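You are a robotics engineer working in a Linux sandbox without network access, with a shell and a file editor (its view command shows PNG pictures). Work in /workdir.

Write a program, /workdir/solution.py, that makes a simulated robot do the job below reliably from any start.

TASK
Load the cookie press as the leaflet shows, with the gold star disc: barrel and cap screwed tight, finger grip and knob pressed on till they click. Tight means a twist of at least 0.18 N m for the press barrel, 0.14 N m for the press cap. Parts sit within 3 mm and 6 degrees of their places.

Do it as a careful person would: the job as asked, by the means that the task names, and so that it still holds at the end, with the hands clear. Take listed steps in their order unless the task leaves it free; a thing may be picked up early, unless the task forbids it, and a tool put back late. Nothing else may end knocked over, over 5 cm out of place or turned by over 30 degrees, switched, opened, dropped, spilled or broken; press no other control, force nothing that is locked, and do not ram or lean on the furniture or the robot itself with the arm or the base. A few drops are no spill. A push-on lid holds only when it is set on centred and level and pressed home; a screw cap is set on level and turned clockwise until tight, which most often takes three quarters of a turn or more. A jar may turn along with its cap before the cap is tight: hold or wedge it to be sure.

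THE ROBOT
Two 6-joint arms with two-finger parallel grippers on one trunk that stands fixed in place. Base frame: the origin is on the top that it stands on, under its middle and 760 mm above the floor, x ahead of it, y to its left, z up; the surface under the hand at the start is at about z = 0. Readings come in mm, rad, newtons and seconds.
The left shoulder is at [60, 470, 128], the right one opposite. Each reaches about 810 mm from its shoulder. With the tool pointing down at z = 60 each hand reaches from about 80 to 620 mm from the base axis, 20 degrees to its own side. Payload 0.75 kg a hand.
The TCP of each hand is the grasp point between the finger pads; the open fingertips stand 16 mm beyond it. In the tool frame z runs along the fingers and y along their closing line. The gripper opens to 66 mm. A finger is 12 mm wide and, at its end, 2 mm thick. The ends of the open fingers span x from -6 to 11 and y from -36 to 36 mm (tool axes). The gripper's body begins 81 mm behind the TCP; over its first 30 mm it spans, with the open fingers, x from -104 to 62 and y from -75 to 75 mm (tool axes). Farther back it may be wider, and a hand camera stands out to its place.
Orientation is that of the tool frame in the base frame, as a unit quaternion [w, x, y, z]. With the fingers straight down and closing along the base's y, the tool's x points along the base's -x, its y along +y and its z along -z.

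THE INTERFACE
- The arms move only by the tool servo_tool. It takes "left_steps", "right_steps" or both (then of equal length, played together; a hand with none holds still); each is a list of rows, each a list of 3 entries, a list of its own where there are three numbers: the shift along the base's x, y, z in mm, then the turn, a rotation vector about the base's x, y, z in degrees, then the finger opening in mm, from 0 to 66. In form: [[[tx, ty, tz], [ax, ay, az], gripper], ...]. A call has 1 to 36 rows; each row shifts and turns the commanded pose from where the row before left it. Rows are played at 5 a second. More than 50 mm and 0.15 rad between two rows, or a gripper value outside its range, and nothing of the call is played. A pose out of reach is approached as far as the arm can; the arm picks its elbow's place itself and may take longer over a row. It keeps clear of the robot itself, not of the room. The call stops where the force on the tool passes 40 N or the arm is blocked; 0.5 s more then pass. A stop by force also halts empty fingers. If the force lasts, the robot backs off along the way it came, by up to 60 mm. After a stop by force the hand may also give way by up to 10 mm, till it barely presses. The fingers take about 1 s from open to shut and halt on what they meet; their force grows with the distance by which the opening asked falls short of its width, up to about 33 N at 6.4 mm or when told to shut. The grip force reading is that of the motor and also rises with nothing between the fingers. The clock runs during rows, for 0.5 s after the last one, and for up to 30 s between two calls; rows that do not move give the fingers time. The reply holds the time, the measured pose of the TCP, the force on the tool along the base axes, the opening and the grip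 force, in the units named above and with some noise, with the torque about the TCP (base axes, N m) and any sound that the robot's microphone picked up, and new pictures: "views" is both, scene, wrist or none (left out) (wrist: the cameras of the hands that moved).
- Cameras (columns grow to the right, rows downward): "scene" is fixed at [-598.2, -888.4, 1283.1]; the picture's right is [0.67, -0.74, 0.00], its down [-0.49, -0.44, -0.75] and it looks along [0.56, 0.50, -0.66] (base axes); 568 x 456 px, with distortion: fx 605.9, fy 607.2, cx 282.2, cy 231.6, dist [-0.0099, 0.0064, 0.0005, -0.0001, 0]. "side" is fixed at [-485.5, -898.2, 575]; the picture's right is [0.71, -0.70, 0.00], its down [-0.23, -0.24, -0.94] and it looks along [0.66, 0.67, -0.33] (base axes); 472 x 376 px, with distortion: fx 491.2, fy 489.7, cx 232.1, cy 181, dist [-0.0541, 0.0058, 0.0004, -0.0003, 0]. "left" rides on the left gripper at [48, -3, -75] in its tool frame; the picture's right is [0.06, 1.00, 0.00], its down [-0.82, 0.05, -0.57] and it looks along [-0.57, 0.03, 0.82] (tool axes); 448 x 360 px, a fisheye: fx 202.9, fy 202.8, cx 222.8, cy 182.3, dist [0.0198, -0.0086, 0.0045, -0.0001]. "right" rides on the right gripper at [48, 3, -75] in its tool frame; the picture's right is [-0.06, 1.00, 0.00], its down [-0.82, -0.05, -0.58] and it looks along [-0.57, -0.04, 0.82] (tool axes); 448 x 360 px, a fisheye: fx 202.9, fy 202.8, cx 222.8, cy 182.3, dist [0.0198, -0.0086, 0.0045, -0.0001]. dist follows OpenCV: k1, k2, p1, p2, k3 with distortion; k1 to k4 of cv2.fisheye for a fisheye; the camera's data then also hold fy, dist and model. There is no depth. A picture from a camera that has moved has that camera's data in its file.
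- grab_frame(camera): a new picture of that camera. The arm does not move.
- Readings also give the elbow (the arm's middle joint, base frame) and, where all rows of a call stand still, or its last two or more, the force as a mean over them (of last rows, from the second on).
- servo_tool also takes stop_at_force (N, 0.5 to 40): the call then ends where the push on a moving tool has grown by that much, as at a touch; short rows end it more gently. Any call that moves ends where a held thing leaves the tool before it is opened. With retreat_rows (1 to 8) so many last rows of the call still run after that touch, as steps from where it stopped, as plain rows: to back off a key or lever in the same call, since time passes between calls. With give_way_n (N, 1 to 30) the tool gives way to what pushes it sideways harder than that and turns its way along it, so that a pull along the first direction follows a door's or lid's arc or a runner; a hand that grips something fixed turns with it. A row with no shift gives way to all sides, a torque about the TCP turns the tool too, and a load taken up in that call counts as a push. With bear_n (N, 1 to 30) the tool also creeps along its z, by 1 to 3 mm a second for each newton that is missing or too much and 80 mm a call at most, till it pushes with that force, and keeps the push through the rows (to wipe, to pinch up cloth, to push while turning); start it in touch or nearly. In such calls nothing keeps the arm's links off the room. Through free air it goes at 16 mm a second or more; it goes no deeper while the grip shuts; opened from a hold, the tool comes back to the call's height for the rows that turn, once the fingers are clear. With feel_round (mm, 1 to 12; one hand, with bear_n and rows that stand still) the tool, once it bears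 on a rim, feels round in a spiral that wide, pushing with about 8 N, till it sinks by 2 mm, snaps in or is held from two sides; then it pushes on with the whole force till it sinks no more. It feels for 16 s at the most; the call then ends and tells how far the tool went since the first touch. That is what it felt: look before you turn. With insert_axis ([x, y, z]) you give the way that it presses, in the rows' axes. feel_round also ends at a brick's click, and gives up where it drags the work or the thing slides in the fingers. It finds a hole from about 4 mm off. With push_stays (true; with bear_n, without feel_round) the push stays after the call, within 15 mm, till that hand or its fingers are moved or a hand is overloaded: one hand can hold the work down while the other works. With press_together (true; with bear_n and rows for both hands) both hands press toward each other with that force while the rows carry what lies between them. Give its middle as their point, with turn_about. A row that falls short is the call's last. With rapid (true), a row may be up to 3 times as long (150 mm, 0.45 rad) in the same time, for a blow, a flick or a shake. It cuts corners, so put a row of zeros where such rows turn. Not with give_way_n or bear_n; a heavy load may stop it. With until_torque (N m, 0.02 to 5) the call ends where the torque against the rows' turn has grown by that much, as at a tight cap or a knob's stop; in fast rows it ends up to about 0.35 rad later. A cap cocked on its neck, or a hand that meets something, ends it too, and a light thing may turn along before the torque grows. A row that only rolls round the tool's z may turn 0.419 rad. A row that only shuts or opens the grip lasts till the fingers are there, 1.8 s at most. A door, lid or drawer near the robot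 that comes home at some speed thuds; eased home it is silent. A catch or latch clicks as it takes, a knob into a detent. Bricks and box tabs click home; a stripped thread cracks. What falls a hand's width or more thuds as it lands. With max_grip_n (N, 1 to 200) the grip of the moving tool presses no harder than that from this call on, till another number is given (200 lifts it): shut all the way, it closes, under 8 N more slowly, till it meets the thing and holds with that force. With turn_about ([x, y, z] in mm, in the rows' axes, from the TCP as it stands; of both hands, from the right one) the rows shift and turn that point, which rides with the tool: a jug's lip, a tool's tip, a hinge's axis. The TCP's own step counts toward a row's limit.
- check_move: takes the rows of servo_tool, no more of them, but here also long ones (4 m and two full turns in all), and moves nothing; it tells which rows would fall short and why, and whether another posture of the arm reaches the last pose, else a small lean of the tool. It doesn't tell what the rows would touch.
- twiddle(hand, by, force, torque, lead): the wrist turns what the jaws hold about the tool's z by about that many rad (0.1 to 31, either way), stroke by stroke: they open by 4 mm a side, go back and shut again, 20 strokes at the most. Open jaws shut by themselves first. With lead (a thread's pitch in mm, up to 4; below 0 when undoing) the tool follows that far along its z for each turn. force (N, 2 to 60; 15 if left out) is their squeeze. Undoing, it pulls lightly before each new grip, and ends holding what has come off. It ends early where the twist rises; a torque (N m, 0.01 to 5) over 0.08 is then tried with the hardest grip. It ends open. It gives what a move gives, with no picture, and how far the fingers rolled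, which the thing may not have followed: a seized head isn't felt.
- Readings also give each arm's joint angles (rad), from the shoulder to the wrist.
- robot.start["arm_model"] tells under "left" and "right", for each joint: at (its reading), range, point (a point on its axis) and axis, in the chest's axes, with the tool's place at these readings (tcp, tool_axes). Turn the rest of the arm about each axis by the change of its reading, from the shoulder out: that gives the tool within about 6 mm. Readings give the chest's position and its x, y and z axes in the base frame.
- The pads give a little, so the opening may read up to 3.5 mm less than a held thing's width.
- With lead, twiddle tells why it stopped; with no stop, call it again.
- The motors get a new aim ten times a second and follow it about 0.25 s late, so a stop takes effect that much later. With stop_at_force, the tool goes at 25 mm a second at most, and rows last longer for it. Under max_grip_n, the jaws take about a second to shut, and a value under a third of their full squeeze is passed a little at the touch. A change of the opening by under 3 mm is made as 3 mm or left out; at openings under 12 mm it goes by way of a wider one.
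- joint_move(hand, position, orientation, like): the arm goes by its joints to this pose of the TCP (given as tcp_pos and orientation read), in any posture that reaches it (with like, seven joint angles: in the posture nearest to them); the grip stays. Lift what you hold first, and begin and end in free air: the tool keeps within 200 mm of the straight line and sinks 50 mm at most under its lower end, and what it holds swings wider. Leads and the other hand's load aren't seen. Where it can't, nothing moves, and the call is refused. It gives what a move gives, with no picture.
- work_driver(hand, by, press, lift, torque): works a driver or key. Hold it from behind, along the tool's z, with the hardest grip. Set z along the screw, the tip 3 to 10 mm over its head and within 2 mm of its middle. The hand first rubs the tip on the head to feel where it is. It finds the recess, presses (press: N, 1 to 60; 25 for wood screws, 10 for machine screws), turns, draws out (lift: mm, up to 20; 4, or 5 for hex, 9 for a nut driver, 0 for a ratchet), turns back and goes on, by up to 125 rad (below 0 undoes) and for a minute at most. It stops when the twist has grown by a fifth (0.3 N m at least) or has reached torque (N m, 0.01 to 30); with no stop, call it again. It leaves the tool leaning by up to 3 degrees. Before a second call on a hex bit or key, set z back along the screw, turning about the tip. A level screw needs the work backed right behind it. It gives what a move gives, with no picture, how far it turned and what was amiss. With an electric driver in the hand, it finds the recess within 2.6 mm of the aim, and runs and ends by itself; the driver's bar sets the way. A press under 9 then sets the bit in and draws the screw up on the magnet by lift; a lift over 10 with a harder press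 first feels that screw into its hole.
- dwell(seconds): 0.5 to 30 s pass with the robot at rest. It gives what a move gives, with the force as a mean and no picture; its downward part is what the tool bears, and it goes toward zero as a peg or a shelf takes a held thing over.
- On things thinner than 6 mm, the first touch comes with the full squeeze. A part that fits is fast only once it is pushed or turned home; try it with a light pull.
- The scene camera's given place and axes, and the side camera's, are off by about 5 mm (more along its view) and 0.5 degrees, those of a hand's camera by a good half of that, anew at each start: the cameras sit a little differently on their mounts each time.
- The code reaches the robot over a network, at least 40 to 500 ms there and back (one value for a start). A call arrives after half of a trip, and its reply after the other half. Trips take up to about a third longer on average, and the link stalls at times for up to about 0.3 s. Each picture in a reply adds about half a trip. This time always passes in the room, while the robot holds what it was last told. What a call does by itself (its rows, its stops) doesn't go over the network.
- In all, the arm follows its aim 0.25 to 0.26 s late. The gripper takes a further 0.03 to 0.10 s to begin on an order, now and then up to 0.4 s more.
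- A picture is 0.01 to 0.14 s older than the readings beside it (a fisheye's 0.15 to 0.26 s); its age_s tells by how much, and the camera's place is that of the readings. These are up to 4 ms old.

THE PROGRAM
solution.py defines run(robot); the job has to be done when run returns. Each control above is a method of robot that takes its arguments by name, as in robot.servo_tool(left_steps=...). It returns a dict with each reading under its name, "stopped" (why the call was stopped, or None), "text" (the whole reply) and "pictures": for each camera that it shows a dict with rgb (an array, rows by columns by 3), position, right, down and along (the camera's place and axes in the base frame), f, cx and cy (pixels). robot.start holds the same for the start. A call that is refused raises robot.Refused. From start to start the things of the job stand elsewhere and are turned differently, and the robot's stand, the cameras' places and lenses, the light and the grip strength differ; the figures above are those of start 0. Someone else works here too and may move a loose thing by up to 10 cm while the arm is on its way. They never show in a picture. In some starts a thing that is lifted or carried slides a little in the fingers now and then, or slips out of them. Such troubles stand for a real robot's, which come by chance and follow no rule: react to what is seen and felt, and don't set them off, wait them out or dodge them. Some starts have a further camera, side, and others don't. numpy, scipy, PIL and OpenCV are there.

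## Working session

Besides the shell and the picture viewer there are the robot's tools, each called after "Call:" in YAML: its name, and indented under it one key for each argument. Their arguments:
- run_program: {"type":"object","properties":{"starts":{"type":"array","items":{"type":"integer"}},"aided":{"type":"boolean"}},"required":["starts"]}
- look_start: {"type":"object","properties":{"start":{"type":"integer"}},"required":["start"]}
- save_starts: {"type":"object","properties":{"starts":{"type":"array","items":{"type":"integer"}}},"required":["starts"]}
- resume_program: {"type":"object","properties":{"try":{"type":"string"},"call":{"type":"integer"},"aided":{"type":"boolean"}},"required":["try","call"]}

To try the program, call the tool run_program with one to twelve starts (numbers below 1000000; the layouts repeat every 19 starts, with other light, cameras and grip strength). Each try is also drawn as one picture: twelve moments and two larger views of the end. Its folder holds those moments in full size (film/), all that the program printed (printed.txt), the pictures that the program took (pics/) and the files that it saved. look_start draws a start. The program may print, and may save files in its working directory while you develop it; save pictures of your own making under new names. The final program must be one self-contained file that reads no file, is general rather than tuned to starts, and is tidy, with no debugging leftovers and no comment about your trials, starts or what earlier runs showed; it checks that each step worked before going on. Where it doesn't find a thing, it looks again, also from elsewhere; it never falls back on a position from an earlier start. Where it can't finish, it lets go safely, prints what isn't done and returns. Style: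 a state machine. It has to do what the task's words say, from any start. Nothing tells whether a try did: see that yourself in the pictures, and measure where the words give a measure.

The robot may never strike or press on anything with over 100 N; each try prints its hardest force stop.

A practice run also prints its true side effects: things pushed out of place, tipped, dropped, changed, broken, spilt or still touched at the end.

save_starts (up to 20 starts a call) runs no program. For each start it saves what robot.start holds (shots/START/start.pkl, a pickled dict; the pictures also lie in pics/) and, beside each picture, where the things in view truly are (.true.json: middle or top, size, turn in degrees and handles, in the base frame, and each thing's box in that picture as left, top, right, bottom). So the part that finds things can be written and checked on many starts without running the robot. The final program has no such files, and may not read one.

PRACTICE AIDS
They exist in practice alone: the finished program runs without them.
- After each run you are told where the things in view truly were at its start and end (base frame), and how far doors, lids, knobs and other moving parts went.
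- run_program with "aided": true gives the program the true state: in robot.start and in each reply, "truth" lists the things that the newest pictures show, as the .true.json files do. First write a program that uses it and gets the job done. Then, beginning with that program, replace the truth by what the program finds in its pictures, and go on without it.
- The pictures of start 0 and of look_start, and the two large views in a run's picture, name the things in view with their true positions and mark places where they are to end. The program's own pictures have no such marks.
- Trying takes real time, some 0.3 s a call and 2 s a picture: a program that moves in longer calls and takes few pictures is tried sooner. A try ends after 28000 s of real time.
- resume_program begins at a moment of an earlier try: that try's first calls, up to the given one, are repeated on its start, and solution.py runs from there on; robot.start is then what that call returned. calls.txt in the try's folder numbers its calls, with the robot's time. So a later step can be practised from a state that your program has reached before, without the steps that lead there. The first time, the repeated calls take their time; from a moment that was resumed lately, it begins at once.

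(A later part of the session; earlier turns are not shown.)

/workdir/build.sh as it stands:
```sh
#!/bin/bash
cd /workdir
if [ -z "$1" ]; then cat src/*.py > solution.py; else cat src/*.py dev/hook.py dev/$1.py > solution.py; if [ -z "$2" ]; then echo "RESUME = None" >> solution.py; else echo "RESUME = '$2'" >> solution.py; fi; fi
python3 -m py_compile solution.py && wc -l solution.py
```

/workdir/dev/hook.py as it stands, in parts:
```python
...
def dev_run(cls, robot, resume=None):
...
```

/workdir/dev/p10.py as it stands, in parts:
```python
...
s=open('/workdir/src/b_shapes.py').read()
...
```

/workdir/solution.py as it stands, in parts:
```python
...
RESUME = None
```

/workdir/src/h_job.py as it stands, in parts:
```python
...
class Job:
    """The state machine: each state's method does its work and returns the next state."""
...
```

```bash
cd /workdir && cat src/c_picture.py src/d_arm.py
```

```text
# ---------------------------------------------------------------- pictures

class Picture:
    """A fisheye picture; its colour is split into lightness, redness and yellowness on a log scale."""
    IMAGE_CIRCLE = 218
    GAMMA = 2.0
    CHANNELS = np.float32([(0.25, 0.5, 0.25), (1, -1, 0), (-1.5, 2.5, -1)]).T / GAMMA

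    def __init__(self, data, arm):
        self.arm = arm
        self.focal = np.array([data["f"], data["fy"]])
        self.centre = np.array([data["cx"], data["cy"]])
        self.dist = np.r_[np.asarray(data["dist"], float)[::-1], 1]
        self.light = cv2.GaussianBlur((np.asarray(data["rgb"], np.float32) + 15) ** self.GAMMA, (0, 0), 0.6)
        self.colour = np.log(self.light) @ self.CHANNELS
        rows, columns = np.indices(self.light.shape[:2])
        self.usable = np.hypot(columns - self.centre[0], rows - self.centre[1]) < self.IMAGE_CIRCLE
        self.usable[:3] = self.usable[-3:] = self.usable[:, :3] = self.usable[:, -3:] = False
        self.camera = self.clear = None
        self.locate()

    def locate(self):
        """Take the camera's pose from the arm's present estimate, and mask the fingers."""
        self.camera = self.arm.camera
        mask = np.zeros(self.usable.shape, np.uint8)
        for side in (-1, 1):
            corners = apply(self.arm.pose, on_finger(FINGER, side, self.arm.width))
            border = np.linspace(corners, np.roll(corners, -1, 0), 8, axis=1).reshape(-1, 3)
            cv2.fillPoly(mask, [np.round(self.project(border)).astype(np.int32)], 1)
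        self.clear = self.usable & (cv2.dilate(mask, np.ones((7, 7), np.uint8)) == 0)

    def clear_of(self, parts):
        """A mask of the pixels that show neither the fingers nor any of these parts."""
        mask = self.clear.astype(np.float32)
        for part in parts:
            pixels = self.project(apply(part.pose, part.shape.corners))
            cv2.fillConvexPoly(mask, cv2.convexHull(np.round(pixels).astype(np.int32)), 0)
        return mask

    def project(self, points):
        points = apply(inverse(self.camera), points)
        across = np.hypot(points[..., 0], points[..., 1]) + 1e-9
        angle = np.arctan2(across, points[..., 2])
        spread = angle * np.polyval(self.dist, np.minimum(angle, 1.4) ** 2)
        return points[..., :2] * (spread / across)[..., None] * self.focal + self.centre

    def trace(self, outline):
        """The pixels of an outline and its normals there."""
        pixels = self.project(outline[:, :3])
        return pixels, unit(self.project(outline[:, :3] + 0.1 * outline[:, 3:6]) - pixels)[:, ::-1] * [1, -1]

    def rays(self, pixels):
        flat = (pixels - self.centre) / self.focal
        angle = spread = np.linalg.norm(flat, axis=-1, keepdims=True) + 1e-12
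        for _ in range(5):
            angle = spread / np.polyval(self.dist, angle ** 2)
        return np.concatenate([flat * np.sin(angle) / spread, np.cos(angle)], -1) @ self.camera[:3, :3].T

    @staticmethod
    def sample(pixels, image):
        grid = pixels.reshape(-1, pixels.shape[-2], 2).astype(np.float32)
        values = cv2.remap(image, grid, None, cv2.INTER_LINEAR, borderMode=cv2.BORDER_REPLICATE)
        return values.reshape(pixels.shape[:-1] + image.shape[2:])

    def shows(self, pixels):
        cell = np.clip(np.round(pixels).astype(int), 0, np.array(self.clear.shape[::-1]) - 1)
        return self.clear[cell[..., 1], cell[..., 0]]

    def edge_strength(self, pixels, normals, reach, weights):
        """How strong an edge is at each half pixel along the normals, to the reach on either side."""
        steps = np.arange(-2 * reach - 2, 2 * reach + 3) / 2
        line = pixels[:, None] + normals[:, None] * steps[:, None]
        along = normals[:, None, ::-1] * [1, -1]
        profile = sum(self.sample(line + along * side, self.light) for side in (-1.2, 0, 1.2))
        change = (profile[:, 4:] - profile[:, :-4]) / np.exp(np.log(profile).mean(1, keepdims=True))
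        return np.linalg.norm(change @ self.CHANNELS * weights, axis=-1)

    def find_edges(self, pixels, normals, slide, reach, weights):
        """Slide an outline onto the picture's edges, then snap each point to the best edge within reach.

        Returns how far each point went along its normal, and the strength of its edge.
        """
        span = int(1.5 * slide + reach) + 2
        strength = self.edge_strength(pixels, normals, span, weights)
        points = np.arange(len(pixels))
        steps = np.arange(-int(slide), int(slide) + 1)
        slides = np.stack(np.meshgrid(steps, steps), -1).reshape(-1, 2)
        support = np.tanh(strength / 0.2)[points, np.round(2 * (slides @ normals.T + span)).astype(int)].mean(1)
        best = slides[np.argmax(support * (1 - 0.2 * np.square(slides).sum(1) / max(slide, 1) ** 2))]
        away = np.arange(1, strength.shape[1] - 1) / 2 - span - (normals @ best)[:, None]
        inner = strength[:, 1:-1]
        peaks = (inner >= strength[:, :-2]) & (inner > strength[:, 2:]) & (abs(away) <= reach) & (inner > 0.04)
        merit = peaks * inner * np.exp(-0.5 * (away / (0.8 * reach)) ** 2)
        peak = merit.argmax(1) + 1
        before, at, after = (strength[points, peak + i] for i in (-1, 0, 1))
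        moved = peak / 2 - span + 0.25 * (before - after) / np.minimum(before - 2 * at + after, -1e-9)
        found = merit.max(1) > 0
        return np.where(found, moved, 0), np.where(found, at, 0)


# ---------------------------------------------------------------- arms

class Arm:
    """One arm: its kinematics with the errors that the pictures reveal, and its soft, sticky joints."""
    JOINTS = [0, 1, 3, 4, 5, 6]
    STIFFNESS = np.array([70.0, 240.0, 280.0, 65.0, 70.0, 10.0])           # N m / rad
    SLACK = np.array([2.2, 9.5, 4.5, 2.2, 2.2, 2.0]) / 1000                 # half of each joint's dead band
    FINEST_STEP = np.array([0.5, 1.5, 1.5, 1.0, 1.0, 4.0]) / 1000
    TURN_COST = np.array([0, 12, 8, 0, 0, 0])
    DRIFT = np.r_[[0.5] * 3, [0.1 * DEG] * 3]                               # what the error model leaves out

    def __init__(self, link, side, belief):
        self.link, self.side, self.belief = link, side, belief
        start = link.reading
        model, chest = start["arm_model"][side], np.asarray(start["chest position"], float)
        self.rest = np.array(model["at"])[self.JOINTS]
        self.limits = np.array(model["range"])[self.JOINTS]
        self.points = np.array(model["point"])[self.JOINTS] + chest
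        self.axes = unit(np.array(model["axis"])[self.JOINTS])
        self.tool = pose(model["tcp"] + chest, squared_up(np.array(model["tool_axes"]).T))
        self.shoulder = self.points[1]
        camera = start["pictures"][side]
        camera_axes = squared_up(np.array([camera["right"], camera["down"], camera["along"]]).T)
        self.mount = inverse(self.read_pose()) @ pose(camera["position"], camera_axes)
        self.joint_error = belief.add([2.3 * DEG] * 6)
        self.sag = belief.add([0.001, 0.002, 0.003, 0.004, 0.007, 0.001])
        self.base_error = belief.add([4, 4, 4, 0.4 * DEG, 0.4 * DEG, 0])
        self.drift = belief.add(self.DRIFT)
        self.mount_error = belief.add([3.0] * 3 + [0.35 * DEG] * 3)
        self.angles = self.read_angles()
        self.aim = self.solve(pose(self.reading("tcp_pos"), tool_axes(0)), self.angles, self.chain)
        self.way, self.droop = np.zeros(6), self.aim - self.angles
        self.opening = 66.0
        self.held, self.anchored = None, False

    # -- readings

    def reading(self, name):
        return self.link.reading[f"{self.side}_{name}"]

    @property
    def width(self):
        return self.reading("gripper_width")

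    @property
    def push(self):
        """The upward force on the tool, the joints' friction included."""
        return self.reading("ft_force")[2]

    @property
    def twist(self):
        """The torque against a clockwise turn of the tool."""
        return self.reading("wrist_torque")[2]

    def picture(self):
        return Picture(self.link.robot.grab_frame(camera=self.side)["pictures"][self.side], self)

    def read_pose(self):
        return pose(self.reading("tcp_pos"), Rotation.from_quat(np.roll(self.reading("orientation"), -1)).as_matrix())

    def read_angles(self):
        """The joint readings, sharpened by the steadier reading of the tool."""
        angles = np.array(self.reading("joint angles"))[self.JOINTS]
        trust = np.r_[[1 / 0.1] * 3, [1 / 0.0007] * 3]
        rows = np.vstack([self.jacobian(angles) * trust[:, None], np.eye(6) / 0.0008])
        misfit = np.r_[difference(self.read_pose(), self.chain(angles)[0]) * trust, np.zeros(6)]
        return angles + np.linalg.lstsq(rows, misfit, rcond=None)[0]

    def update(self):
        angles = self.read_angles()
        gone = abs(angles - self.angles) @ [1, 1, 1, 0.5, 0.5, 0.2]
        self.belief.fade(self.drift, np.exp(-gone / 0.8), self.DRIFT)
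        self.angles = angles

    # -- kinematics

    def chain(self, angles):
        """Pose of the tool, and place and axis of each joint, as the robot itself reckons them."""
        frame, points, axes = np.eye(4), [], []
        for point, axis, angle in zip(self.points, self.axes, angles - self.rest):
            points.append(apply(frame, point))
            axes.append(frame[:3, :3] @ axis)
            frame = frame @ turned_about(point, axis * angle)
        return frame @ self.tool, np.array(points), np.array(axes)

    def jacobian(self, angles):
        tool, points, axes = self.chain(angles)
        return np.vstack([np.cross(axes, tool[:3, 3] - points).T, axes.T])

    def weight_torques(self, angles):
        tool, points, axes = self.chain(angles)
        masses = [(points[1:3].mean(0), 1), (points[[2, 4]].mean(0), 2), (apply(tool, [-10, 0, -130]), 5)]
        return sum(np.sum(np.cross(place - points, -0.0078 * UP) * axes, 1) * (np.arange(6) <= last)
                   for place, last in masses)

    def true_chain(self, angles):
        mean = self.belief.mean
        tool, points, axes = self.chain(angles + mean[self.joint_error] + mean[self.sag] * self.weight_torques(angles))
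        base = pose(self.shoulder) @ offset(mean[self.base_error]) @ pose(-self.shoulder)
        return base @ tool @ offset(mean[self.drift]), apply(base, points), axes @ base[:3, :3].T

    @property
    def pose(self):
        return self.true_chain(self.angles)[0]

    def sensitivity(self):
        """How the tool moves with each unknown of the belief."""
        tool, points, axes = self.true_chain(self.angles)
        result = np.zeros((6, len(self.belief.mean)))
        result[:, self.joint_error] = np.vstack([np.cross(points, axes).T, axes.T])
        result[:, self.sag] = result[:, self.joint_error] * self.weight_torques(self.angles)
        result[:, self.base_error] = twists(self.shoulder)
        result[:, self.drift] = twists(tool[:3, 3], tool[:3, :3])
        return result

    @property
    def camera(self):
        return self.pose @ self.mount @ offset(self.belief.mean[self.mount_error])

    def camera_sensitivity(self):
        camera, result = self.camera, self.sensitivity()
        result[:, self.mount_error] = twists(camera[:3, 3], camera[:3, :3])
        return result

    def solve(self, goal, angles, model=None):
        """Joint readings that bring the tool to the goal, or None."""
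        for _ in range(25):
            tool, points, axes = (model or self.true_chain)(angles)
            error = difference(goal, tool)
            if abs(error[:3]).max() < 0.02 and abs(error[3:]).max() < 1e-4:
                return angles
            step = np.linalg.solve(np.vstack([np.cross(axes, tool[:3, 3] - points).T, axes.T]), error)
            angles = angles + step / max(1, abs(step).max() / 0.5)
        return None

    def reach(self, goal, angles):
        """Joint readings near the given ones that bring the tool to the goal."""
        angles = self.solve(goal, angles)
        if angles is None:
            raise Trouble(f"the {self.side} hand can't reach its goal")
        return angles

    def posture(self, goal):
        """A comfortable posture for the goal, off the joints' ends and the wrist's singularity, or None."""
        wrist = apply(goal, [0, 0, -200]) - self.shoulder
        if np.linalg.norm(wrist) > 615:
            return None
        swing = wrapped(heading(wrist) - heading(self.points[4] - self.shoulder)) * np.sign(self.axes[0, 2])
        seed = np.array([self.rest[0] + swing, 0.1, 1.5, 0.0, 1.2, 0.0])
        tool, _, axes = self.chain(seed)
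        seed[5] = difference(goal, tool)[3:] @ axes[5]
        angles = self.solve(goal, seed)
        if angles is None:
            return None
        angles[5] = wrapped(angles[5])
        inside = np.all(angles > self.limits[:, 0] + 0.12) and np.all(angles < self.limits[:, 1] - 0.12)
        return angles if inside and angles[2] > 0.4 and angles[4] > 0.25 and abs(angles[3]) < 2.1 else None

    def spheres(self, angles, width):
        """Spheres that stand for the hand and the forearm."""
        tool, points, _ = self.true_chain(angles)
        hand = hand_spheres(width)
        forearm = np.linspace(points[4], points[2], 8)[1:]
        return np.vstack([np.c_[apply(tool, hand[:, :3]), hand[:, 3]], np.c_[forearm, np.full(len(forearm), 38)]])

    # -- motion

    def play(self, aims, rests=1, **options):
        """Run the joints' aim through the given values."""
        rows = []
        for aim in aims:
            step = difference(self.chain(aim)[0], self.chain(self.aim)[0])
            pieces = int(max(np.linalg.norm(step[:3]) / 48, np.linalg.norm(step[3:]) / 0.145)) + 1
            rows += [[(step[:3] / pieces).tolist(), (step[3:] / pieces / DEG).tolist(), self.opening]] * pieces
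            self.aim = aim
        rows += [[[0, 0, 0], [0, 0, 0], self.opening]] * rests
        for first in range(0, len(rows), 36):
            stopped = self.link.servo(**{f"{self.side}_steps": rows[first:first + 36]}, **options)
            if stopped:
                self.aim, self.way = self.angles + self.droop, np.zeros(6)
                kind = Knock if "force" in stopped or "blocked" in stopped else Trouble
                raise kind(f"the {self.side} arm {stopped}")

    def follow(self, path):
        """Take the joints through a path of readings, crossing a joint's dead band where it turns round."""
        reached, aims = self.angles, []
        for angles in path:
            self.way = np.where(abs(angles - reached) > self.FINEST_STEP, np.sign(angles - reached), self.way)
            reached = np.where(self.way * (angles - reached) > 0, angles, reached)
            aims.append(reached + self.droop + self.way * self.SLACK)
        self.play(aims)

    def line(self, start, end, shares):
        """Joint readings along a straight line of the TCP, the tool turning as the joints have it."""
        first, last = (self.true_chain(angles)[0][:3, 3] for angles in (start, end))
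        for share in shares:
            between = start + share * (end - start)
            exact = self.solve(pose(first + share * (last - first), self.true_chain(between)[0][:3, :3]), between)
            yield between if exact is None else exact

    def swing(self, end, speed=150.0):
        """Go straight to a posture, easing in and out."""
        length = np.linalg.norm(difference(self.true_chain(end)[0], self.pose)[:3])
        count = int(1.5 * max(5 * length / speed, abs(end - self.angles).max() / 0.13)) + 2
        self.follow(list(self.line(self.angles, end, (1 - np.cos(np.pi * np.arange(1, count + 1) / count)) / 2)))
        self.weigh()

    def glide(self, goal, speed=150.0):
        self.swing(self.reach(goal, self.angles), speed)

    def weigh(self):
        """Note how far the joints hang behind their aim in free air."""
        self.droop = self.aim - self.way * self.SLACK - self.angles

    def creep(self, goal, point):
        """A small step toward the goal that is exact sideways at a point of the tool.

        The shoulder and the elbow have wide dead bands, so they turn round only where that pays.
        """
        tool, points, axes = self.true_chain(self.angles)
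        weight = 1 / np.array([0.15, 0.15, 0.4, 0.4 * DEG, 0.4 * DEG, 1.0 * DEG])
        rows = np.vstack([np.cross(axes, apply(tool, point) - points).T, axes.T]) * weight[:, None]
        error = difference(goal @ pose(point), tool @ pose(point)) * [0.8, 0.8, 1, 1, 1, 1]
        rows, wanted = np.vstack([rows, np.eye(6) / 0.02]), np.r_[error * weight, np.zeros(6)]
        steps = [np.linalg.lstsq(rows * [1, shoulder, elbow, 1, 1, 1], wanted, rcond=None)[0].round(6)
                 for shoulder in (0, 1) for elbow in (0, 1)]
        step = min(steps, key=lambda step: np.sum((rows @ step - wanted) ** 2) + (step * self.way < 0) @ self.TURN_COST)
        way = np.where(step == 0, self.way, np.sign(step))
        aim = self.aim + step + (way - self.way) * self.SLACK * [0.5, 1, 1, 0.5, 0.5, 0.5]
        self.way = way
        self.play([aim])

    def lean_on(self, goals, point, force):
        """Go through the goals while a point of the tool pushes straight down with so many newtons."""
        aims, reached = [], self.angles
        for goal in goals:
            angles = self.reach(goal, reached)
            tool, points, axes = self.true_chain(angles)
            bend = np.cross(axes, apply(tool, point) - points) @ (-UP * force / 1000) / self.STIFFNESS
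            wanted = angles + bend - (aims[-1] if aims else self.aim) + self.droop + self.way * self.SLACK
            self.way = np.where(abs(wanted) > self.FINEST_STEP, np.sign(wanted), self.way)
            aims.append(angles + bend + self.droop + self.way * self.SLACK)
            reached = angles
        self.play(aims)

    def miss(self, goal, point):
        return apply(goal, point) - apply(self.pose, point)

    def grip(self, opening, force=None):
        self.opening = float(opening)
        self.play([], rests=3, **({} if force is None else {"max_grip_n": force}))


class Link:
    """The robot's controls; keeps the newest readings and the sounds heard."""

    def __init__(self, robot):
        self.robot, self.reading, self.arms, self.heard = robot, robot.start, [], ""

    def servo(self, **arguments):
        """Play rows. Returns why they ended short of their goal, if they did."""
        try:
            self.reading = self.robot.servo_tool(**arguments)
        except self.robot.Refused as refusal:
            raise Trouble(f"a move was refused: {refusal}") from refusal
        self.heard += " " + str(self.reading.get("heard", ""))
        for arm in self.arms:
            arm.update()
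        return self.reading["stopped"] or ("fell short" if "out of reach" in self.reading["text"] else None)
```

```bash
cd /workdir && cat src/e_world.py src/f_search.py; cat dev/hook.py dev/e11.py dev/e14.py
```

```text
# ---------------------------------------------------------------- things and where they are

# Colours as ranges of lightness, redness and yellowness over the board's own.
COPPER = [((-1.2, 0.19, -0.45), (0.6, 0.5, -0.14))]
GOLD = [((-0.9, -0.08, 0.23), (0.8, 0.2, 0.5))]
SILVER = [((-0.5, -0.3, -0.16), (0.9, -0.06, -0.04))]
STEEL = [((-1.5, -0.3, -0.1), (0.7, -0.09, 0.02))]
PALE = [((-0.5, -0.1, 0.08), (0.7, 0.05, 0.19))]
WHITE = [((0.0, -0.22, -0.02), (0.7, -0.11, 0.06))]
BLACK = [((-2.0, -0.15, -0.16), (-1.05, 0.02, 0.02))]
SLATE = [((-1.5, -0.22, -0.1), (-0.6, -0.08, 0.02))] + BLACK

# Ways for a part to rest: its tilts in degrees, points on it that show its colour, and points round it that don't.
Rest = namedtuple("Rest", "tilts inside outside")


def standing(inside, outside, tilts=(0,)):
    return Rest(tilts, rings(*inside), rings(*outside))


def lying(tilts, radius, bottom, top):
    inside = [(0, y * radius, z) for y in (-0.5, 0, 0.5) for z in np.linspace(bottom + 3, top - 3, 6)]
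    beside = [(0, y * (radius + 9), z) for y in (-1, 1) for z in np.linspace(bottom, top, 4)]
    beyond = [(0, y * radius, z) for y in (-0.6, 0.6) for z in (bottom - 10, top + 10)]
    return Rest(tilts, np.array(inside), np.array(beside + beyond))


def bars(aside, height):
    return np.array([(x, y, height) for x in (-40, -30, -20, 20, 30, 40) for y in (-aside, aside)], float)


def spread(sideways, upward=0.0, lean=0.0, twist=0.0):
    return np.array([sideways, sideways, upward, lean * DEG, lean * DEG, twist * DEG])


class Thing:
    """A rigid thing whose pose is estimated relative to its carrier: the room, a hand or another thing."""

    def __init__(self, belief, name, shape, contrast, colour=None, *rests):
        self.belief, self.name, self.shape, self.colour, self.rests = belief, name, shape, colour, rests
        self.contrast = np.array(contrast)
        self.block = belief.add(np.zeros(6))
        self.carrier = self.base = self.lost_at = None

    def put(self, where, sigma, carrier=None):
        """Start the estimate afresh."""
        self.carrier = carrier
        self.belief.fade(self.block, 0.0, np.zeros(6))
        self.base = self.base_for(where)
        self.loosen(sigma)

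    def base_for(self, where):
        relative = where if self.carrier is None else inverse(self.carrier.pose) @ where
        return relative @ inverse(offset(self.belief.mean[self.block]))

    def loosen(self, sigma):
        """Allow for shifts along and turns about the base's axes; a held thing turns about the pinch."""
        pivot = apply(self.carrier.pose, PINCH) if isinstance(self.carrier, Arm) else self.place
        motions = np.linalg.solve(twists(self.place, self.pose[:3, :3]), twists(pivot)) * sigma
        self.belief.cov[self.block, self.block] += motions @ motions.T

    def lose(self):
        self.lost_at = self.place
        self.carrier = self.base = None

    @property
    def root(self):
        return self.carrier.root if isinstance(self.carrier, Thing) else self

    @property
    def known(self):
        return self.root.base is not None

    @property
    def relative(self):
        return self.base @ offset(self.belief.mean[self.block])

    @property
    def pose(self):
        return self.relative if self.carrier is None else self.carrier.pose @ self.relative

    @property
    def place(self):
        return self.pose[:3, 3]

    @property
    def top(self):
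        return apply(self.pose, self.shape.corners)[:, 2].max()

    def at(self, height):
        return apply(self.pose, UP * height)

    def sensitivity(self):
        result = np.zeros((6, len(self.belief.mean))) if self.carrier is None else self.carrier.sensitivity()
        where = self.pose
        result[:, self.block] = twists(where[:3, 3], where[:3, :3] @ turn(-self.belief.mean[self.block][3:]))
        return result


class Match:
    """The edges that a picture shows near one outline, as a measurement of its pose from the camera."""
    EDGE_NOISE = 0.7

    def __init__(self, picture, outline, sensitivity, cov, contrast, widest, reach, depth_doubt=0.0):
        points, eye = outline[:, :3], picture.camera[:3, 3]
        pixels, normals = picture.trace(outline)
        middle = points.mean(0)
        self.sensitivity = np.linalg.solve(twists(middle), sensitivity)
        scale = picture.focal[0] / np.linalg.norm(points - eye, axis=1)

        def planes(moved):
            at = pixels + normals * moved[:, None]
            plane = unit(np.cross(picture.rays(at + normals[:, ::-1] * [-1, 1]), picture.rays(at))) * scale[:, None]
            return np.c_[plane, np.cross(points - middle, plane)], np.sum(plane * (points - eye), 1)

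        rows = planes(np.zeros(len(points)))[0]
        doubt = 3 * np.percentile(np.sqrt(np.sum(rows @ (self.sensitivity @ cov @ self.sensitivity.T) * rows, 1)), 80)
        slide, self.reach = min(widest, doubt), float(np.clip(doubt, 1.5, reach))
        moved, strength = picture.find_edges(pixels, normals, slide if slide > self.reach else 0, self.reach, contrast)
        self.rows, self.misfit = planes(moved)
        self.strength, self.clarity = np.tanh(strength / 0.2), outline[:, 9]
        size = np.linalg.norm(points - middle, axis=1).mean()
        sight, pixel = unit(middle - eye), 1 / np.median(scale)
        self.floor = np.diag([(0.05 + 0.2 * pixel) ** 2] * 3 + [(0.25 * pixel / size) ** 2] * 3)
        depth_doubt += 0.2 * pixel / size * np.linalg.norm(middle - eye)
        self.floor[:3, :3] += np.outer(sight, sight) * depth_doubt ** 2

    def residual(self, step):
        return self.misfit + self.rows @ (self.sensitivity @ step)

    def evidence(self, step, scale):
        """Information matrix and gradient over the belief, with stray edges weighted down."""
        weights = self.strength * np.sqrt(self.clarity) / (1 + (self.residual(step) / scale) ** 2)
        weights /= self.EDGE_NOISE ** 2
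        information = self.rows.T @ (self.rows * weights[:, None])
        damping = self.sensitivity.T @ np.linalg.inv(np.eye(6) + information @ self.floor)
        return damping @ information @ self.sensitivity, damping @ (self.rows.T @ (weights * self.misfit))

    def agreement(self, step):
        return np.average((self.strength > 0.3) & (abs(self.residual(step)) < 0.9), weights=self.clarity)


def best_step(matches, cov, expected):
    """The change of the unknowns that suits the matches best, and the factor by which their covariance shrinks."""
    step, gain = 0 * expected, np.eye(len(cov))
    for scale in (4.0, 2.0, 1.0, 0.5, 0.35, 0.35) if matches else ():
        information, gradient = map(sum, zip(*(match.evidence(step, scale * match.reach) for match in matches)))
        gain = np.linalg.inv(np.eye(len(cov)) + cov @ information)
        step = gain @ (expected - cov @ gradient)
    return step, gain


class World:
    """The board and the parts, and the looks that keep track of them."""
    FEWEST_POINTS = 10
    AGREED = 0.45
    HELD_DEPTH_DOUBT = 2.0                             # a held part is always seen alike, so errors don't average out
    PASSES = ((18, 4), (4, 3), (0, 2), (0, 1.5))       # how far an outline may slide, and each point snap, in pixels

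    def __init__(self, arms, belief):
        self.arms, self.belief = arms, belief
        self.board = Thing(belief, "board", BOARD, (1, 1, 1))
        self.parts = [
            Thing(belief, "foot", FOOT, (0.6, 2, 1.5), COPPER, standing([(27, 20)], [(42, 8), (9, 8)])),
            Thing(belief, "star disc", DISC, (0.5, 1, 2), GOLD, standing([(19, 2)], [(31, 0)])),
            Thing(belief, "other disc", DISC, (0.5, 2, 1), SILVER, standing([(19, 2)], [(31, 0)])),
            Thing(belief, "barrel", BARREL, (1, 2, 1.5), STEEL, standing([(18, 115)], [(31, 115), (31, 0)]),
                  lying((90,), 25, 0, 115)),
            Thing(belief, "dough", DOUGH, (1, 1.5, 2.5), PALE, standing([(13, 78), (10, 15)], [(29, 76), (29, 2)]),
                  lying((90,), 21, 0, 78)),
            Thing(belief, "plunger", PLUNGER, (1, 2, 1), WHITE, standing([(16, 8)], [(30, 4)]),
                  lying((100,), 22, 0, 8)),
            Thing(belief, "cap", CAP, (0.6, 2, 1.5), COPPER,
                  standing([(23, 15), (13, 16)], [(38, 8)], (0, CAP_PROPPED, 180)), lying((90,), 29, 0, 15)),
            Thing(belief, "finger grip", GRIP, (1, 1, 0.5), BLACK, Rest((0, 180), bars(4, 9), bars(19, 8))),
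            Thing(belief, "knob", KNOB, (1, 1, 0.5), SLATE, standing([(11, 23)], [(24, 23)], (0, 180)),
                  lying((68, 100), 17, 10, 31)),
        ]
        (self.foot, self.star, self.clover, self.barrel, self.dough, self.plunger, self.cap, self.grip,
         self.knob) = self.parts
        self.disc_stands = []

    @property
    def known_parts(self):
        return [part for part in self.parts if part.known]

    @property
    def press(self):
        """The foot and all that has been put on it."""
        return [part for part in self.parts if part.root is self.foot]

    @property
    def press_top(self):
        return max(part.top for part in self.press)

    def hidden(self, outline, picture, owner):
        """Which points of an outline a part or the other arm hides from the camera."""
        points, eye = outline[:, :3], picture.camera[:3, 3]
        result = np.zeros(len(points), bool)
        for part in self.known_parts:
            to_part, shape = inverse(part.pose), part.shape
            starts = apply(to_part, points + 0.3 * outline[:, 6:9] * (part is owner))
            rays = unit(apply(to_part, eye) - starts)
            middle, size = UP * shape.height / 2, np.hypot(shape.radius, shape.height / 2)
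            nearest = np.sum((middle - starts) * rays, 1)
            close = np.linalg.norm(starts + rays * nearest[:, None] - middle, axis=1) < size
            steps = np.maximum(nearest[close, None] + np.arange(-size, size, 1.0), 1.0)
            result[close] |= shape.contains(starts[close, None] + rays[close, None] * steps[..., None]).any(1)
        for other in self.arms:
            if other is not picture.arm:
                spheres = other.spheres(other.angles, other.width)
                rays, length = unit(points - eye), np.linalg.norm(points - eye, axis=1)
                depth = np.clip(rays @ (spheres[:, :3] - eye).T, 0, length[:, None] - 3)
                gap = np.linalg.norm(eye + rays[:, None] * depth[..., None] - spheres[:, :3], axis=2)
                result |= (gap < spheres[:, 3] + 1).any(1)
        return result

    def outline(self, thing, picture):
        """The stretches of a thing's outline that the picture should show, in the base frame."""
        where, arm = thing.pose, picture.arm
        eye = apply(inverse(where), picture.camera[:3, 3])
        step = 10.0 if thing is self.board else np.clip(np.linalg.norm(eye - UP * thing.shape.height / 2) / 60, 1.5, 4)
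        rows = placed(where, thing.shape.outline(eye, step))
        rows = rows[~self.hidden(rows, picture, thing)]
        if thing is arm.held is self.dough:
            squash = np.diag([1, min(1, (arm.width + 0.5) / (2 * DOUGH.radius)), 1, 1])
            rows = placed(arm.pose @ squash @ inverse(arm.pose), rows)
        return rows[picture.shows(picture.project(rows[:, :3]))]

    def outline_if(self, part, where, picture):
        base, part.base = part.base, part.base_for(where)
        outline = self.outline(part, picture)
        part.base = base
        return outline

    def support(self, part, where, pictures):
        """How much of the part's outline the pictures show if it is there."""
        shown, expected = 0.0, 0.0
        for picture in pictures:
            outline = self.outline_if(part, where, picture)
            if len(outline) >= self.FEWEST_POINTS:
                strength = picture.find_edges(*picture.trace(outline), 2, 1.2, part.contrast)[1]
                shown += np.tanh(strength / 0.15) @ outline[:, 9] ** 2
                expected += np.sum(outline[:, 9] ** 2)
        return shown / max(expected, 2 * self.FEWEST_POINTS)

    def track_slide(self, picture):
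        """Follow a held part that has slid down between the fingers."""
        arm, part = picture.arm, picture.arm.held
        spare = part.top - apply(arm.pose, FINGERTIP)[:, 2].min()
        places = [shifted(part.pose, -UP * slide) for slide in np.arange(0, max(spare, 0) + 3, 1.5)]
        support = [self.support(part, where, [picture]) for where in places]
        if max(support) > support[0] + 0.12:
            part.put(places[np.argmax(support)], spread(1.5, 1.5, 3, 3), arm)

    def matches(self, picture, things, widest, reach):
        picture.locate()
        arm, own, cov = picture.arm, picture.arm.camera_sensitivity(), self.belief.cov
        result = {}
        for thing in things:
            outline = self.outline(thing, picture)
            if len(outline) >= self.FEWEST_POINTS:
                result[thing] = Match(picture, outline, thing.sensitivity() - own, cov, thing.contrast, widest, reach,
                                      self.HELD_DEPTH_DOUBT * (thing is arm.held))
        for side in (-1, 1) if arm.held is None and arm.width > 25 else ():
            outline = placed(arm.pose, finger_outline(side, arm.width))
            result[side] = Match(picture, outline, arm.sensitivity() - own, cov, [0.6, 0, 0], widest, reach)
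        return result

    def fit(self, picture, things, passes, start=None):
        """Iterated Kalman update. Returns the new covariance and how well each outline agrees."""
        belief = self.belief
        prior = belief.mean.copy()
        belief.mean = prior if start is None else start
        for widest, reach in passes:
            matches = self.matches(picture, things, widest, reach)
            step, gain = best_step(matches.values(), belief.cov, prior - belief.mean)
            belief.mean = belief.mean + step
        cov = gain @ belief.cov
        return (cov + cov.T) / 2, {thing: match.agreement(step) for thing, match in matches.items()}

    def absorb(self, picture):
        """Learn from a picture, leaving out what isn't where it should be. Returns the agreement of each thing."""
        if picture.arm.held is not None:
            self.track_slide(picture)
        things, prior = [self.board] + self.known_parts, self.belief.mean.copy()
        cov, agreement = self.fit(picture, things, self.PASSES)
        doubtful = [part for part in self.parts if agreement.get(part, 1.0) < self.AGREED]
        if doubtful:
            self.belief.mean = prior
            cov, again = self.fit(picture, [thing for thing in things if thing not in doubtful], self.PASSES)
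            agreement.update(again)
        self.belief.cov = cov
        for part in doubtful:
            if part.carrier is None or part is picture.arm.held:
                sigma = spread(6, twist=8) if part.carrier is None else spread(3, 4, 5)
                agreement[part] = self.refit(picture, part, sigma, agreement[part])
< truncated lines 298-370 >
...eement.get(board, 0) > 0.55
    if not arm.anchored:
        belief.mean, belief.cov, board.base = before
    picture.locate()


Offer = namedtuple("Offer", "score part where")


class Search:
    """Looks for parts on and around the board, in several pictures at once."""
    SOFTNESS = np.array([0.15, 0.025, 0.025])
    DISC_STAND = 8.0
    LEAST_SCORE = 0.43
    AREA = BOARD_HALF + 90                             # farther out, the hand would meet other things

    def __init__(self, world, pictures, farthest=np.inf):
        """A lost part is looked for no farther than this from where it was."""
        self.world, self.pictures, self.farthest = world, pictures, farthest
        flat = np.stack(np.meshgrid(*[np.arange(-half, half, 4.0) for half in self.AREA]), -1).reshape(-1, 2)
        self.on_board = np.all(abs(flat) < BOARD_HALF, axis=1)
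        self.ground = apply(world.board.pose, np.c_[flat, BOARD_TOP * self.on_board])
        self.masks = [picture.clear_of(world.known_parts) for picture in pictures]
        self.colours, board = [], 0.0
        for picture in pictures:
            pixels = picture.project(self.ground[self.on_board])
            if picture.shows(pixels).sum() > 500:
                board = np.median(picture.sample(pixels[picture.shows(pixels)], picture.colour), 0)
            self.colours.append(picture.colour - board)

    def likeness(self, part):
        """For each picture, how much each pixel is of the part's colour."""
        misfits = [[np.square((image - np.clip(image, *ends)) / self.SOFTNESS).sum(-1) for ends in part.colour]
                   for image in self.colours]
        return np.exp(-0.5 * np.min(misfits, axis=1)).astype(np.float32)

    def mean(self, images, places, probes):
        """The mean of the images over the probes round each place, as far as they are in view."""
        total, count = 0.0, 0.0
        for picture, image, mask in zip(self.pictures, images, self.masks):
            pixels = picture.project(places[:, None] + probes)
            shown = picture.sample(pixels, mask)
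            total, count = total + (picture.sample(pixels, image) * shown).sum(1), count + shown.sum(1)
        return total / np.maximum(count, 1.3 * len(probes))

    def patches(self, part, rest, tilt_angle, likeness):
        """The poses, for one way to rest, at which the part's colour shows best."""
        axes, heart = turn([0, tilt_angle, 0]), rest.inside.mean(0)
        height = ((heart - part.shape.corners) @ axes[2]).max() + self.DISC_STAND * (part.shape is DISC)
        possible = self.on_board if part.lost_at is None else apart(self.ground, part.lost_at) < self.farthest
        places = self.ground[possible] + UP * height
        nearby = [cv2.dilate(image, np.ones((31, 31))) for image in likeness]
        places = places[self.mean(nearby, places, np.zeros((1, 3))) > 0.4]
        if not len(places):
            return
        symmetric = part.shape is not GRIP and abs(axes[2, 2]) > 0.99
        turns = [turn(UP * yaw * DEG) @ axes for yaw in range(0, 1 if symmetric else 360, 10)]
        scores = np.array([self.mean(likeness, places, (rest.inside - heart) @ axes.T) *
                           (1 - self.mean(likeness, places, (rest.outside - heart) @ axes.T)) for axes in turns])
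        for _ in range(5 if symmetric else 12):
            way, spot = np.unravel_index(scores.argmax(), scores.shape)
            if scores[way, spot] < 0.15:
                return
            yield scores[way, spot], pose(places[spot], turns[way]) @ pose(-heart)
            akin = abs(wrapped(np.arange(len(turns)) - way, 36)) < 4
            scores[np.ix_(akin, np.linalg.norm(places - places[spot], axis=1) < 25)] = 0

    def settled(self, part, where, heart):
        """The pose nearby, at the same height and tilt, at which the part's outline lies on the pictures' edges."""
        cov = np.diag(spread(4, twist=8) ** 2)
        outlines = {picture: self.world.outline_if(part, where, picture) for picture in self.pictures}
        move = turned_about(heart, best_draw(outlines, twists(heart), 1.5 * cov, 200)[3:])
        for widest, reach in ((7, 3), (3, 2.5), (0, 2), (0, 1.5)):
            matches = [Match(picture, placed(move, outline), twists(heart), cov, part.contrast, widest, reach)
                       for picture, outline in outlines.items() if len(outline) >= World.FEWEST_POINTS]
            step = best_step(matches, cov, np.zeros(6))[0]
            move = shifted(turned_about(heart, step[3:]), step[:3]) @ move
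        return move @ where

    def offers(self, part):
        """Poses that the part may have, scored by colour and outline. Only a lost part may have fallen over."""
        likeness = self.likeness(part)
        for rest in part.rests:
            for degrees in rest.tilts:
                if degrees and part.lost_at is None:
                    continue
                for colour, where in self.patches(part, rest, degrees * DEG, likeness):
                    for _ in range(2):
                        where = self.settled(part, where, apply(where, rest.inside.mean(0)))
                        support = self.world.support(part, where, self.pictures)
                        if not 0.4 < support < 0.85:
                            break
                    strayed = 0 if part.lost_at is None else apart(where[:3, 3], part.lost_at)
                    chance = (1 - degrees / 1500) * (1 - 0.2 * min(strayed / 300, 1) ** 2)
                    yield Offer(chance * np.sqrt(colour) * support, part, where)

    def find(self, wanted):
        """Give each wanted part the best pose that no other part explains."""
        for score, part, where in sorted((o for part in wanted for o in self.offers(part)), key=lambda o: -o.score):
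            middle = apply(where, UP * part.shape.height / 2)
            taken = any(apart(middle, other.at(other.shape.height / 2)) < 28 for other in self.world.known_parts)
            if score < self.LEAST_SCORE or part.known or taken:
                continue
            if part.shape in (BARREL, DOUGH) and tilt(where) > 1 and (part.lost_at - middle) @ where[:3, 2] > 0:
                where = turned_about(middle, UP * np.pi) @ where       # it fell away from where its lower end was
            astray = part.shape is DISC and part.lost_at is not None    # it may be off its stand, or lean on it
            part.put(where, spread(5, 5, 10) if astray else spread(4, 0.1, 0.05, 5))
            if part.shape is DISC and not astray:
                self.world.disc_stands.append(part.place)


def take_stock(world, pictures):
    """Search for the loose parts that the pictures don't confirm. Returns which those were."""
    for part in world.known_parts:
        if part.carrier is None and world.support(part, part.pose, pictures) < World.AGREED:
            part.lose()
    unconfirmed = [part for part in world.parts if part.base is None]
    if unconfirmed:
        Search(world, pictures).find(unconfirmed)
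    return unconfirmed




# ---- development only
import pickle as _pickle, os as _os, time as _time, traceback as _tb
np.set_printoptions(suppress=True, linewidth=200, precision=2)
class Logged:
    def __init__(s, robot, first=0):
        s._r = robot; s.start = robot.start; s.Refused = robot.Refused; s.log = [('start', {}, robot.start)]; s.first = first
    def __getattr__(s, name):
        def call(**k):
            r = getattr(s._r, name)(**k); s.log.append((name, k, r))
            for t in r.get('truth', []):
                if t['name'] in NAMES:
                    k = NAMES[t['name']]; o = TRUE.get(k); TRUE[k] = t; th = getattr(JOB.world, k) if JOB else None
                    if o and th and th.carrier is None and np.linalg.norm(np.subtract(o['centre'], t['centre'])) > 12: note(s.n, 'MOVED', k, o['centre'], t['centre'], 'tilt', t['tilt'], 'hand', fmt(JOB.left.pose[:3, 3], 0))
            return r
        return call
    def save(s):
        _pickle.dump(LOOKS, open('looks.pkl', 'wb'))
        _pickle.dump(s.log[:1] + [(n, k, {a: b for a, b in r.items() if a != 'pictures'}) for n, k, r in s.log[1:]], open('log.pkl', 'wb'))
    @property
    def n(s): return len(s.log) - 1 + s.first
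class _P(_pickle.Pickler):
    def persistent_id(s, o):
        if isinstance(o, type) and globals().get(o.__name__) is o: return ('g', o.__name__)
        if isinstance(o, Logged): return ('robot',)
        if isinstance(o, State): return ('state', o.name)
        if isinstance(o, (Lathe, Prism)): return ('g', [k for k, v in globals().items() if v is o][0])
class _U(_pickle.Unpickler):
    def persistent_load(s, p): return s.robot if p[0] == 'robot' else State[p[1]] if p[0] == 'state' else globals()[p[1]]
OUT = None; NOW = ['']
def note(*a): print(*a, file=OUT, flush=True)
NAMES={'baking board':'board','cookie press foot':'foot','star disc':'star','clover disc':'clover','press barrel':'barrel','dough log':'dough','press plunger':'plunger','press cap':'cap','finger grip':'grip','plunger knob':'knob'}
TRUE = {}
def put_truth(w, T, sig=3):
    b=T['board']; B=pose([b['centre'][0],b['centre'][1],0],turn(UP*b['yaw']*DEG)); M=w.board.pose
    if abs(wrapped(difference(M,B)[5]))>2: B=B@pose(axes=turn(UP*np.pi))
    for k,t in T.items():
        if k!='board': th=getattr(w,k); th.put(M@inverse(B)@pose([t['centre'][0],t['centre'][1],th.rest],turn(UP*t['yaw']*DEG)),spread(sig,.1,.05,2*(k=='grip')))
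def fmt(v, n=1): return '[' + ' '.join('%.*f' % (n, x) for x in v) + ']'
JOB = None
def _key(t): return [k for k in NAMES.values() if getattr(JOB.world, k) is t][0]
def _show(t, ag={}):
    s = '%s %s t%.1f a%.2f' % (_key(t), fmt(t.place), tilt(t.pose)/DEG, ag.get(t, -1)); T = TRUE.get(_key(t))
    return s + (' (true %s y%d t%d)' % (fmt(np.r_[T['centre'][:2], T['foot_top_z'][0]], 0), T['yaw'], T['tilt']) if T else '')
def state_note(arm, tag, *a):
    r = JOB.link.reading
    extra = {k: v for k, v in r.items() if not k.startswith(('left', 'right', 'chest', 'stops so')) and k not in ('text', 'time', 'truth', 'pictures', 'stopped')}
    lines = [l for l in r['text'].split('\n') if not l.startswith(('left', 'right', 'chest', 'time', 'stop'))]
    note(JOB.link.robot.n, arm.side[0], tag, *a, 'F', fmt(arm.reading('ft_force')), 'Tz %.2f w %.1f' % (arm.twist, arm.width), r['stopped'] or '', extra or '', lines or '')
def after(cls, name, f):
    old = getattr(cls, name)
    def new(s, *a, **k):
        r = old(s, *a, **k); f(s, r, *a, **k); return r
    setattr(cls, name, new)
def overlay(w,p,s=2):
    arm=p.arm; rgb=(255*(p.rgb[...,::-1]/255.)**.8)
    im=cv2.resize(rgb.astype('u1'),None,fx=s,fy=s,interpolation=cv2.INTER_CUBIC)
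    pts=[w.outline(t,p)[:,:3] for t in [w.board]+w.parts if t.known]+[apply(arm.pose,finger_outline(sd,arm.width)[:,:3]) for sd in(-1,1)]
    for u in p.project(np.vstack(pts)): cv2.circle(im,tuple(np.round(((u+.5)*s-.5)*16).astype(int)),14,(0,255,0),-1,cv2.LINE_AA,4)
    return im
LOOKS = []
def _absorbed(w, ag, picture, *a, **k):
    arm = picture.arm; J = JOB; key = _key
    LOOKS.append(dict(call=J.link.robot.n,side=arm.side,camera=arm.camera,tool=arm.pose,cit=inverse(arm.pose)@arm.camera,width=arm.width,poses={key(t):t.pose for t in [w.board]+w.parts if t.known},
        held=arm.held and key(arm.held),step=key(J.step.part) if J.steps else None,ag={key(t):v for t,v in ag.items() if t not in(1,-1)},true=dict(TRUE),state=NOW[0],
        fresh=[NAMES.get(t['name']) for t in J.link.robot.log[-1][2].get('truth',[])],data=picture.data))
    _os.makedirs('ov', exist_ok=True); cv2.imwrite('ov/%d.jpg' % JOB.link.robot.n, overlay(w, picture))
    things = [JOB.step.part] + ([JOB.step.gates[-1].thing] if JOB.step.part.carrier is not None else []) if JOB.steps else []
    note(JOB.link.robot.n, 'look', *[_show(t, ag) for t in things if t.known], *['LOW %s %.2f' % (_key(t), v) for t, v in ag.items() if v < .35 and t not in (-1, 1)],
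         'rel ' + fmt(np.r_[arm.held.relative[:3, 3], arm.held.relative[:2, 2] / DEG]) if arm.held else '')
def instrument(cls):
    after(World, 'absorb', _absorbed)
    after(Picture, '__init__', lambda s, r, data, arm: s.__dict__.update(rgb=data['rgb'], data=data))
    after(Arm, 'creep', lambda s, r, goal, point: state_note(s, '  creep', 'z %.1f' % apply(s.pose, point)[2], fmt(s.miss(goal, point))))
    after(Arm, 'glide', lambda s, r, goal, *a: state_note(s, '  glide', fmt(s.pose[:3, 3], 0), fmt(s.miss(goal, PINCH)), 'yaw %.0f lean %.0f' % (heading(-goal[:3, 0])/DEG, 180-tilt(goal)/DEG)))
    after(Arm, 'grip', lambda s, r, *a: state_note(s, '  grip', *a, 'force %.1f' % s.reading('gripper_force')))
    after(Arm, 'lean_on', lambda s, r, goals, point, force: state_note(s, '  lean %.0f' % force, 'q6 %.2f z %.1f' % (s.angles[5], apply(s.pose, point)[2]), fmt(s.miss(goals[-1], point)), 'tilt %.1f' % (tilt(inverse(s.pose) @ goals[-1])/DEG)))
    for st in State:
        if hasattr(cls, st.name.lower()):
            def wrap(f, st=st):
                def g(s):
                    n = s.link.robot.n; NOW[0] = '%s %d' % (st.name, n)
                    note('==', st.name, s.step.part.name if s.steps else '', 't %.0f call %d cpu %.0f' % (s.link.reading['time'], n, _time.process_time()))
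                    _os.makedirs('ck', exist_ok=True)
                    with open('ck/%d_%s.pkl' % (n, st.name), 'wb') as o: _P(o).dump((s, st, TRUE))
                    return f(s)
                return g
            setattr(cls, st.name.lower(), wrap(getattr(cls, st.name.lower())))
def print(*a, **k):
    import builtins
    if 'file' not in k and JOB is not None: builtins.print(JOB.link.robot.n, 'SAYS', *a, file=OUT, flush=True); a = (JOB.link.robot.n,) + a
    builtins.print(*a, **k)
def dev_run(cls, robot, resume=None):
    global JOB, OUT
    OUT = open('dbg.txt', 'w')
    if not getattr(cls, '_inst', 0): instrument(cls); cls._inst = 1
    robot = Logged(robot, int(resume.split('/')[1].split('_')[0]) if resume else 0)
    try:
        if resume:
            u = _U(open('/workdir/runs/%s/ck/%s.pkl' % tuple(resume.split('/')), 'rb')); u.robot = robot
            JOB, state, T = u.load(); TRUE.update(T); JOB.steps = leaflet(JOB.world)[7-len(JOB.steps):]
            JOB.run(state)
        else:
            JOB = cls(robot); JOB.run()
    except Exception:
        note(_tb.format_exc()); print(_tb.format_exc()[-400:])
    finally:
        robot.save()
def run(robot):
    dev_run(Job, robot, RESUME)
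def run(robot):
    R=np.random.default_rng(int(abs(sum(robot.start['left_tcp_pos']))*10))
    faults={'knob':[R.uniform(0,60) for _ in range(3)], 'dough':[R.uniform(0,40)]} if RESUME is None else {}
    old=Job.carry
    def carry(s):
        f=faults.get(_key(s.step.part))
        if f:
            arm=s.arm; s.rise(arm,arm.pose[2,3]+f.pop()+6); s.setbacks=0; s.tried=[]
            print('INJECT',s.step.part.name); arm.grip(66); s.rise(arm,arm.pose[2,3]+60); arm.grip(0); s.watch_load()
        return old(s)
    Job.carry=carry
    dev_run(Job, robot, RESUME)
```

```bash
cd /workdir && cat > dev/e16.py <<'E'
def run(robot):
    old=Job.run
    def go(s,*a):
        s.tried=[]; s.setbacks=3; return old(s,*a)
    Job.run=go
    dev_run(Job, robot, RESUME)
E
grep -n "==\|SAYS" runs/027_start132/dbg.txt | sed -n '24,90p' | cut -c1-110; ./build.sh e16 027_start132/316_PLAN
```

```text
251:== FIT plunger t 364 call 255 cpu 40
279:== DROP plunger t 393 call 282 cpu 41
283:== CHECK plunger t 399 call 285 cpu 41
285:== PLAN cap t 399 call 286 cpu 42
286:== PICK cap t 399 call 286 cpu 44
299:== CARRY cap t 418 call 300 cpu 46
300:301 SAYS Setback: the left arm stopped in row 10 (left hand): the held thing left the tool; the commanded 
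301:== RECOVER cap t 422 call 301 cpu 46
306:== SURVEY cap t 428 call 305 cpu 46
312:== PLAN cap t 453 call 316 cpu 61
313:== PICK cap t 468 call 318 cpu 74
327:334 SAYS Setback: the right arm stopped in row 5 (right hand): the held thing left the tool; the commanded
328:== RECOVER cap t 504 call 334 cpu 75
333:== SURVEY cap t 520 call 340 cpu 76
339:== PLAN cap t 555 call 352 cpu 90
340:== PICK cap t 567 call 354 cpu 104
354:== STAND cap t 595 call 368 cpu 106
375:== RECOVER cap t 632 call 393 cpu 113
379:== SURVEY cap t 643 call 397 cpu 114
385:== PLAN cap t 674 call 409 cpu 128
386:== PICK cap t 680 call 411 cpu 138
398:== STAND cap t 712 call 424 cpu 143
420:== RECOVER cap t 765 call 455 cpu 158
424:== SURVEY cap t 770 call 458 cpu 158
430:== PLAN cap t 794 call 468 cpu 170
431:== PICK cap t 804 call 469 cpu 178
444:== STAND cap t 828 call 482 cpu 180
458:== RECOVER cap t 851 call 497 cpu 181
462:== SURVEY cap t 856 call 500 cpu 181
468:== PLAN cap t 886 call 511 cpu 194
469:== PICK cap t 896 call 512 cpu 203
480:524 SAYS Setback: the left arm stopped in row 5 (left hand): the held thing left the tool; the commanded p
481:== RECOVER cap t 923 call 524 cpu 205
486:== SURVEY cap t 930 call 528 cpu 205
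492:== PLAN cap t 956 call 539 cpu 218
493:== PICK cap t 966 call 540 cpu 226
504:552 SAYS Setback: the left arm stopped in row 5 (left hand): the held thing left the tool; the commanded p
505:== RECOVER cap t 990 call 552 cpu 227
510:== SURVEY cap t 997 call 556 cpu 227
516:== PLAN cap t 1028 call 567 cpu 242
517:== PICK cap t 1039 call 568 cpu 252
529:== STAND cap t 1065 call 580 cpu 254
545:== RECOVER cap t 1097 call 599 cpu 259
549:== SURVEY cap t 1103 call 602 cpu 259
555:== PLAN cap t 1130 call 613 cpu 271
556:== PICK cap t 1139 call 614 cpu 283
557:615 SAYS Setback: the left arm stopped in row 16 (left hand): the force on the tool passed its limit at 64
558:== RECOVER cap t 1155 call 615 cpu 283
562:== FINISH cap t 1159 call 618 cpu 283
563:619 SAYS Not done: the cap isn't fitted.
564:619 SAYS Not done: the finger grip isn't fitted.
565:619 SAYS Not done: the knob isn't fitted.
2134 solution.py
```

```bash
cd /workdir && sed -n '311p;338p;384p;429p;467p;491p;515p;554p' runs/027_start132/dbg.txt | cut -c1-170
```

```text
316 look 
351 look 
408 look 
468 look 
511 look 
539 look 
567 look 
613 look 
```

```bash
cd /workdir && grep "look cap" runs/027_start132/dbg.txt | awk '{print $1,$3,$4,$5,$6,$7,$8,$9,$10,$11,$12,$13,$14}' | awk 'NR%4==1' | head -30
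```

```text
289 cap [160.3 5.1 12.0] t0.0 a0.77      
300 cap [158.7 8.2 36.2] t0.6 a0.88 barrel [203.3 119.6 26.1] t0.1 a0.95
331 cap [151.7 11.0 40.0] t180.0 a0.77      
358 cap [131.7 -11.0 40.0] t180.0 a0.81      
370 cap [156.3 -27.3 94.4] t178.7 a1.00 barrel [203.1 119.6 26.0] t0.1 a-1.00
378 cap [267.0 0.6 72.4] t79.5 a1.00 barrel [203.1 119.6 26.0] t0.1 a-1.00
420 cap [319.9 -0.0 40.0] t180.0 a0.99      
428 cap [320.9 0.7 162.8] t178.6 a1.00 barrel [203.1 119.6 26.0] t0.1 a-1.00
436 cap [290.0 177.9 194.8] t115.6 a0.98 barrel [203.1 119.6 25.9] t0.1 a-1.00
444 cap [288.3 289.3 70.6] t80.1 a0.97 barrel [203.1 119.6 25.9] t0.1 a-1.00
478 cap [282.1 340.7 40.0] t180.0 a0.81      
508 cap [284.9 354.9 40.0] t180.0 a0.90      
523 cap [284.5 354.9 40.0] t179.6 a0.94 barrel [203.1 119.6 25.9] t0.1 a-1.00
549 cap [286.8 352.7 40.0] t180.0 a0.86      
572 cap [280.9 354.2 40.0] t180.0 a0.88      
582 cap [306.7 337.8 101.2] t116.4 a0.92 barrel [203.1 119.6 25.8] t0.1 a-1.00
610 cap [318.5 307.9 40.5] t143.0 a1.00      
```

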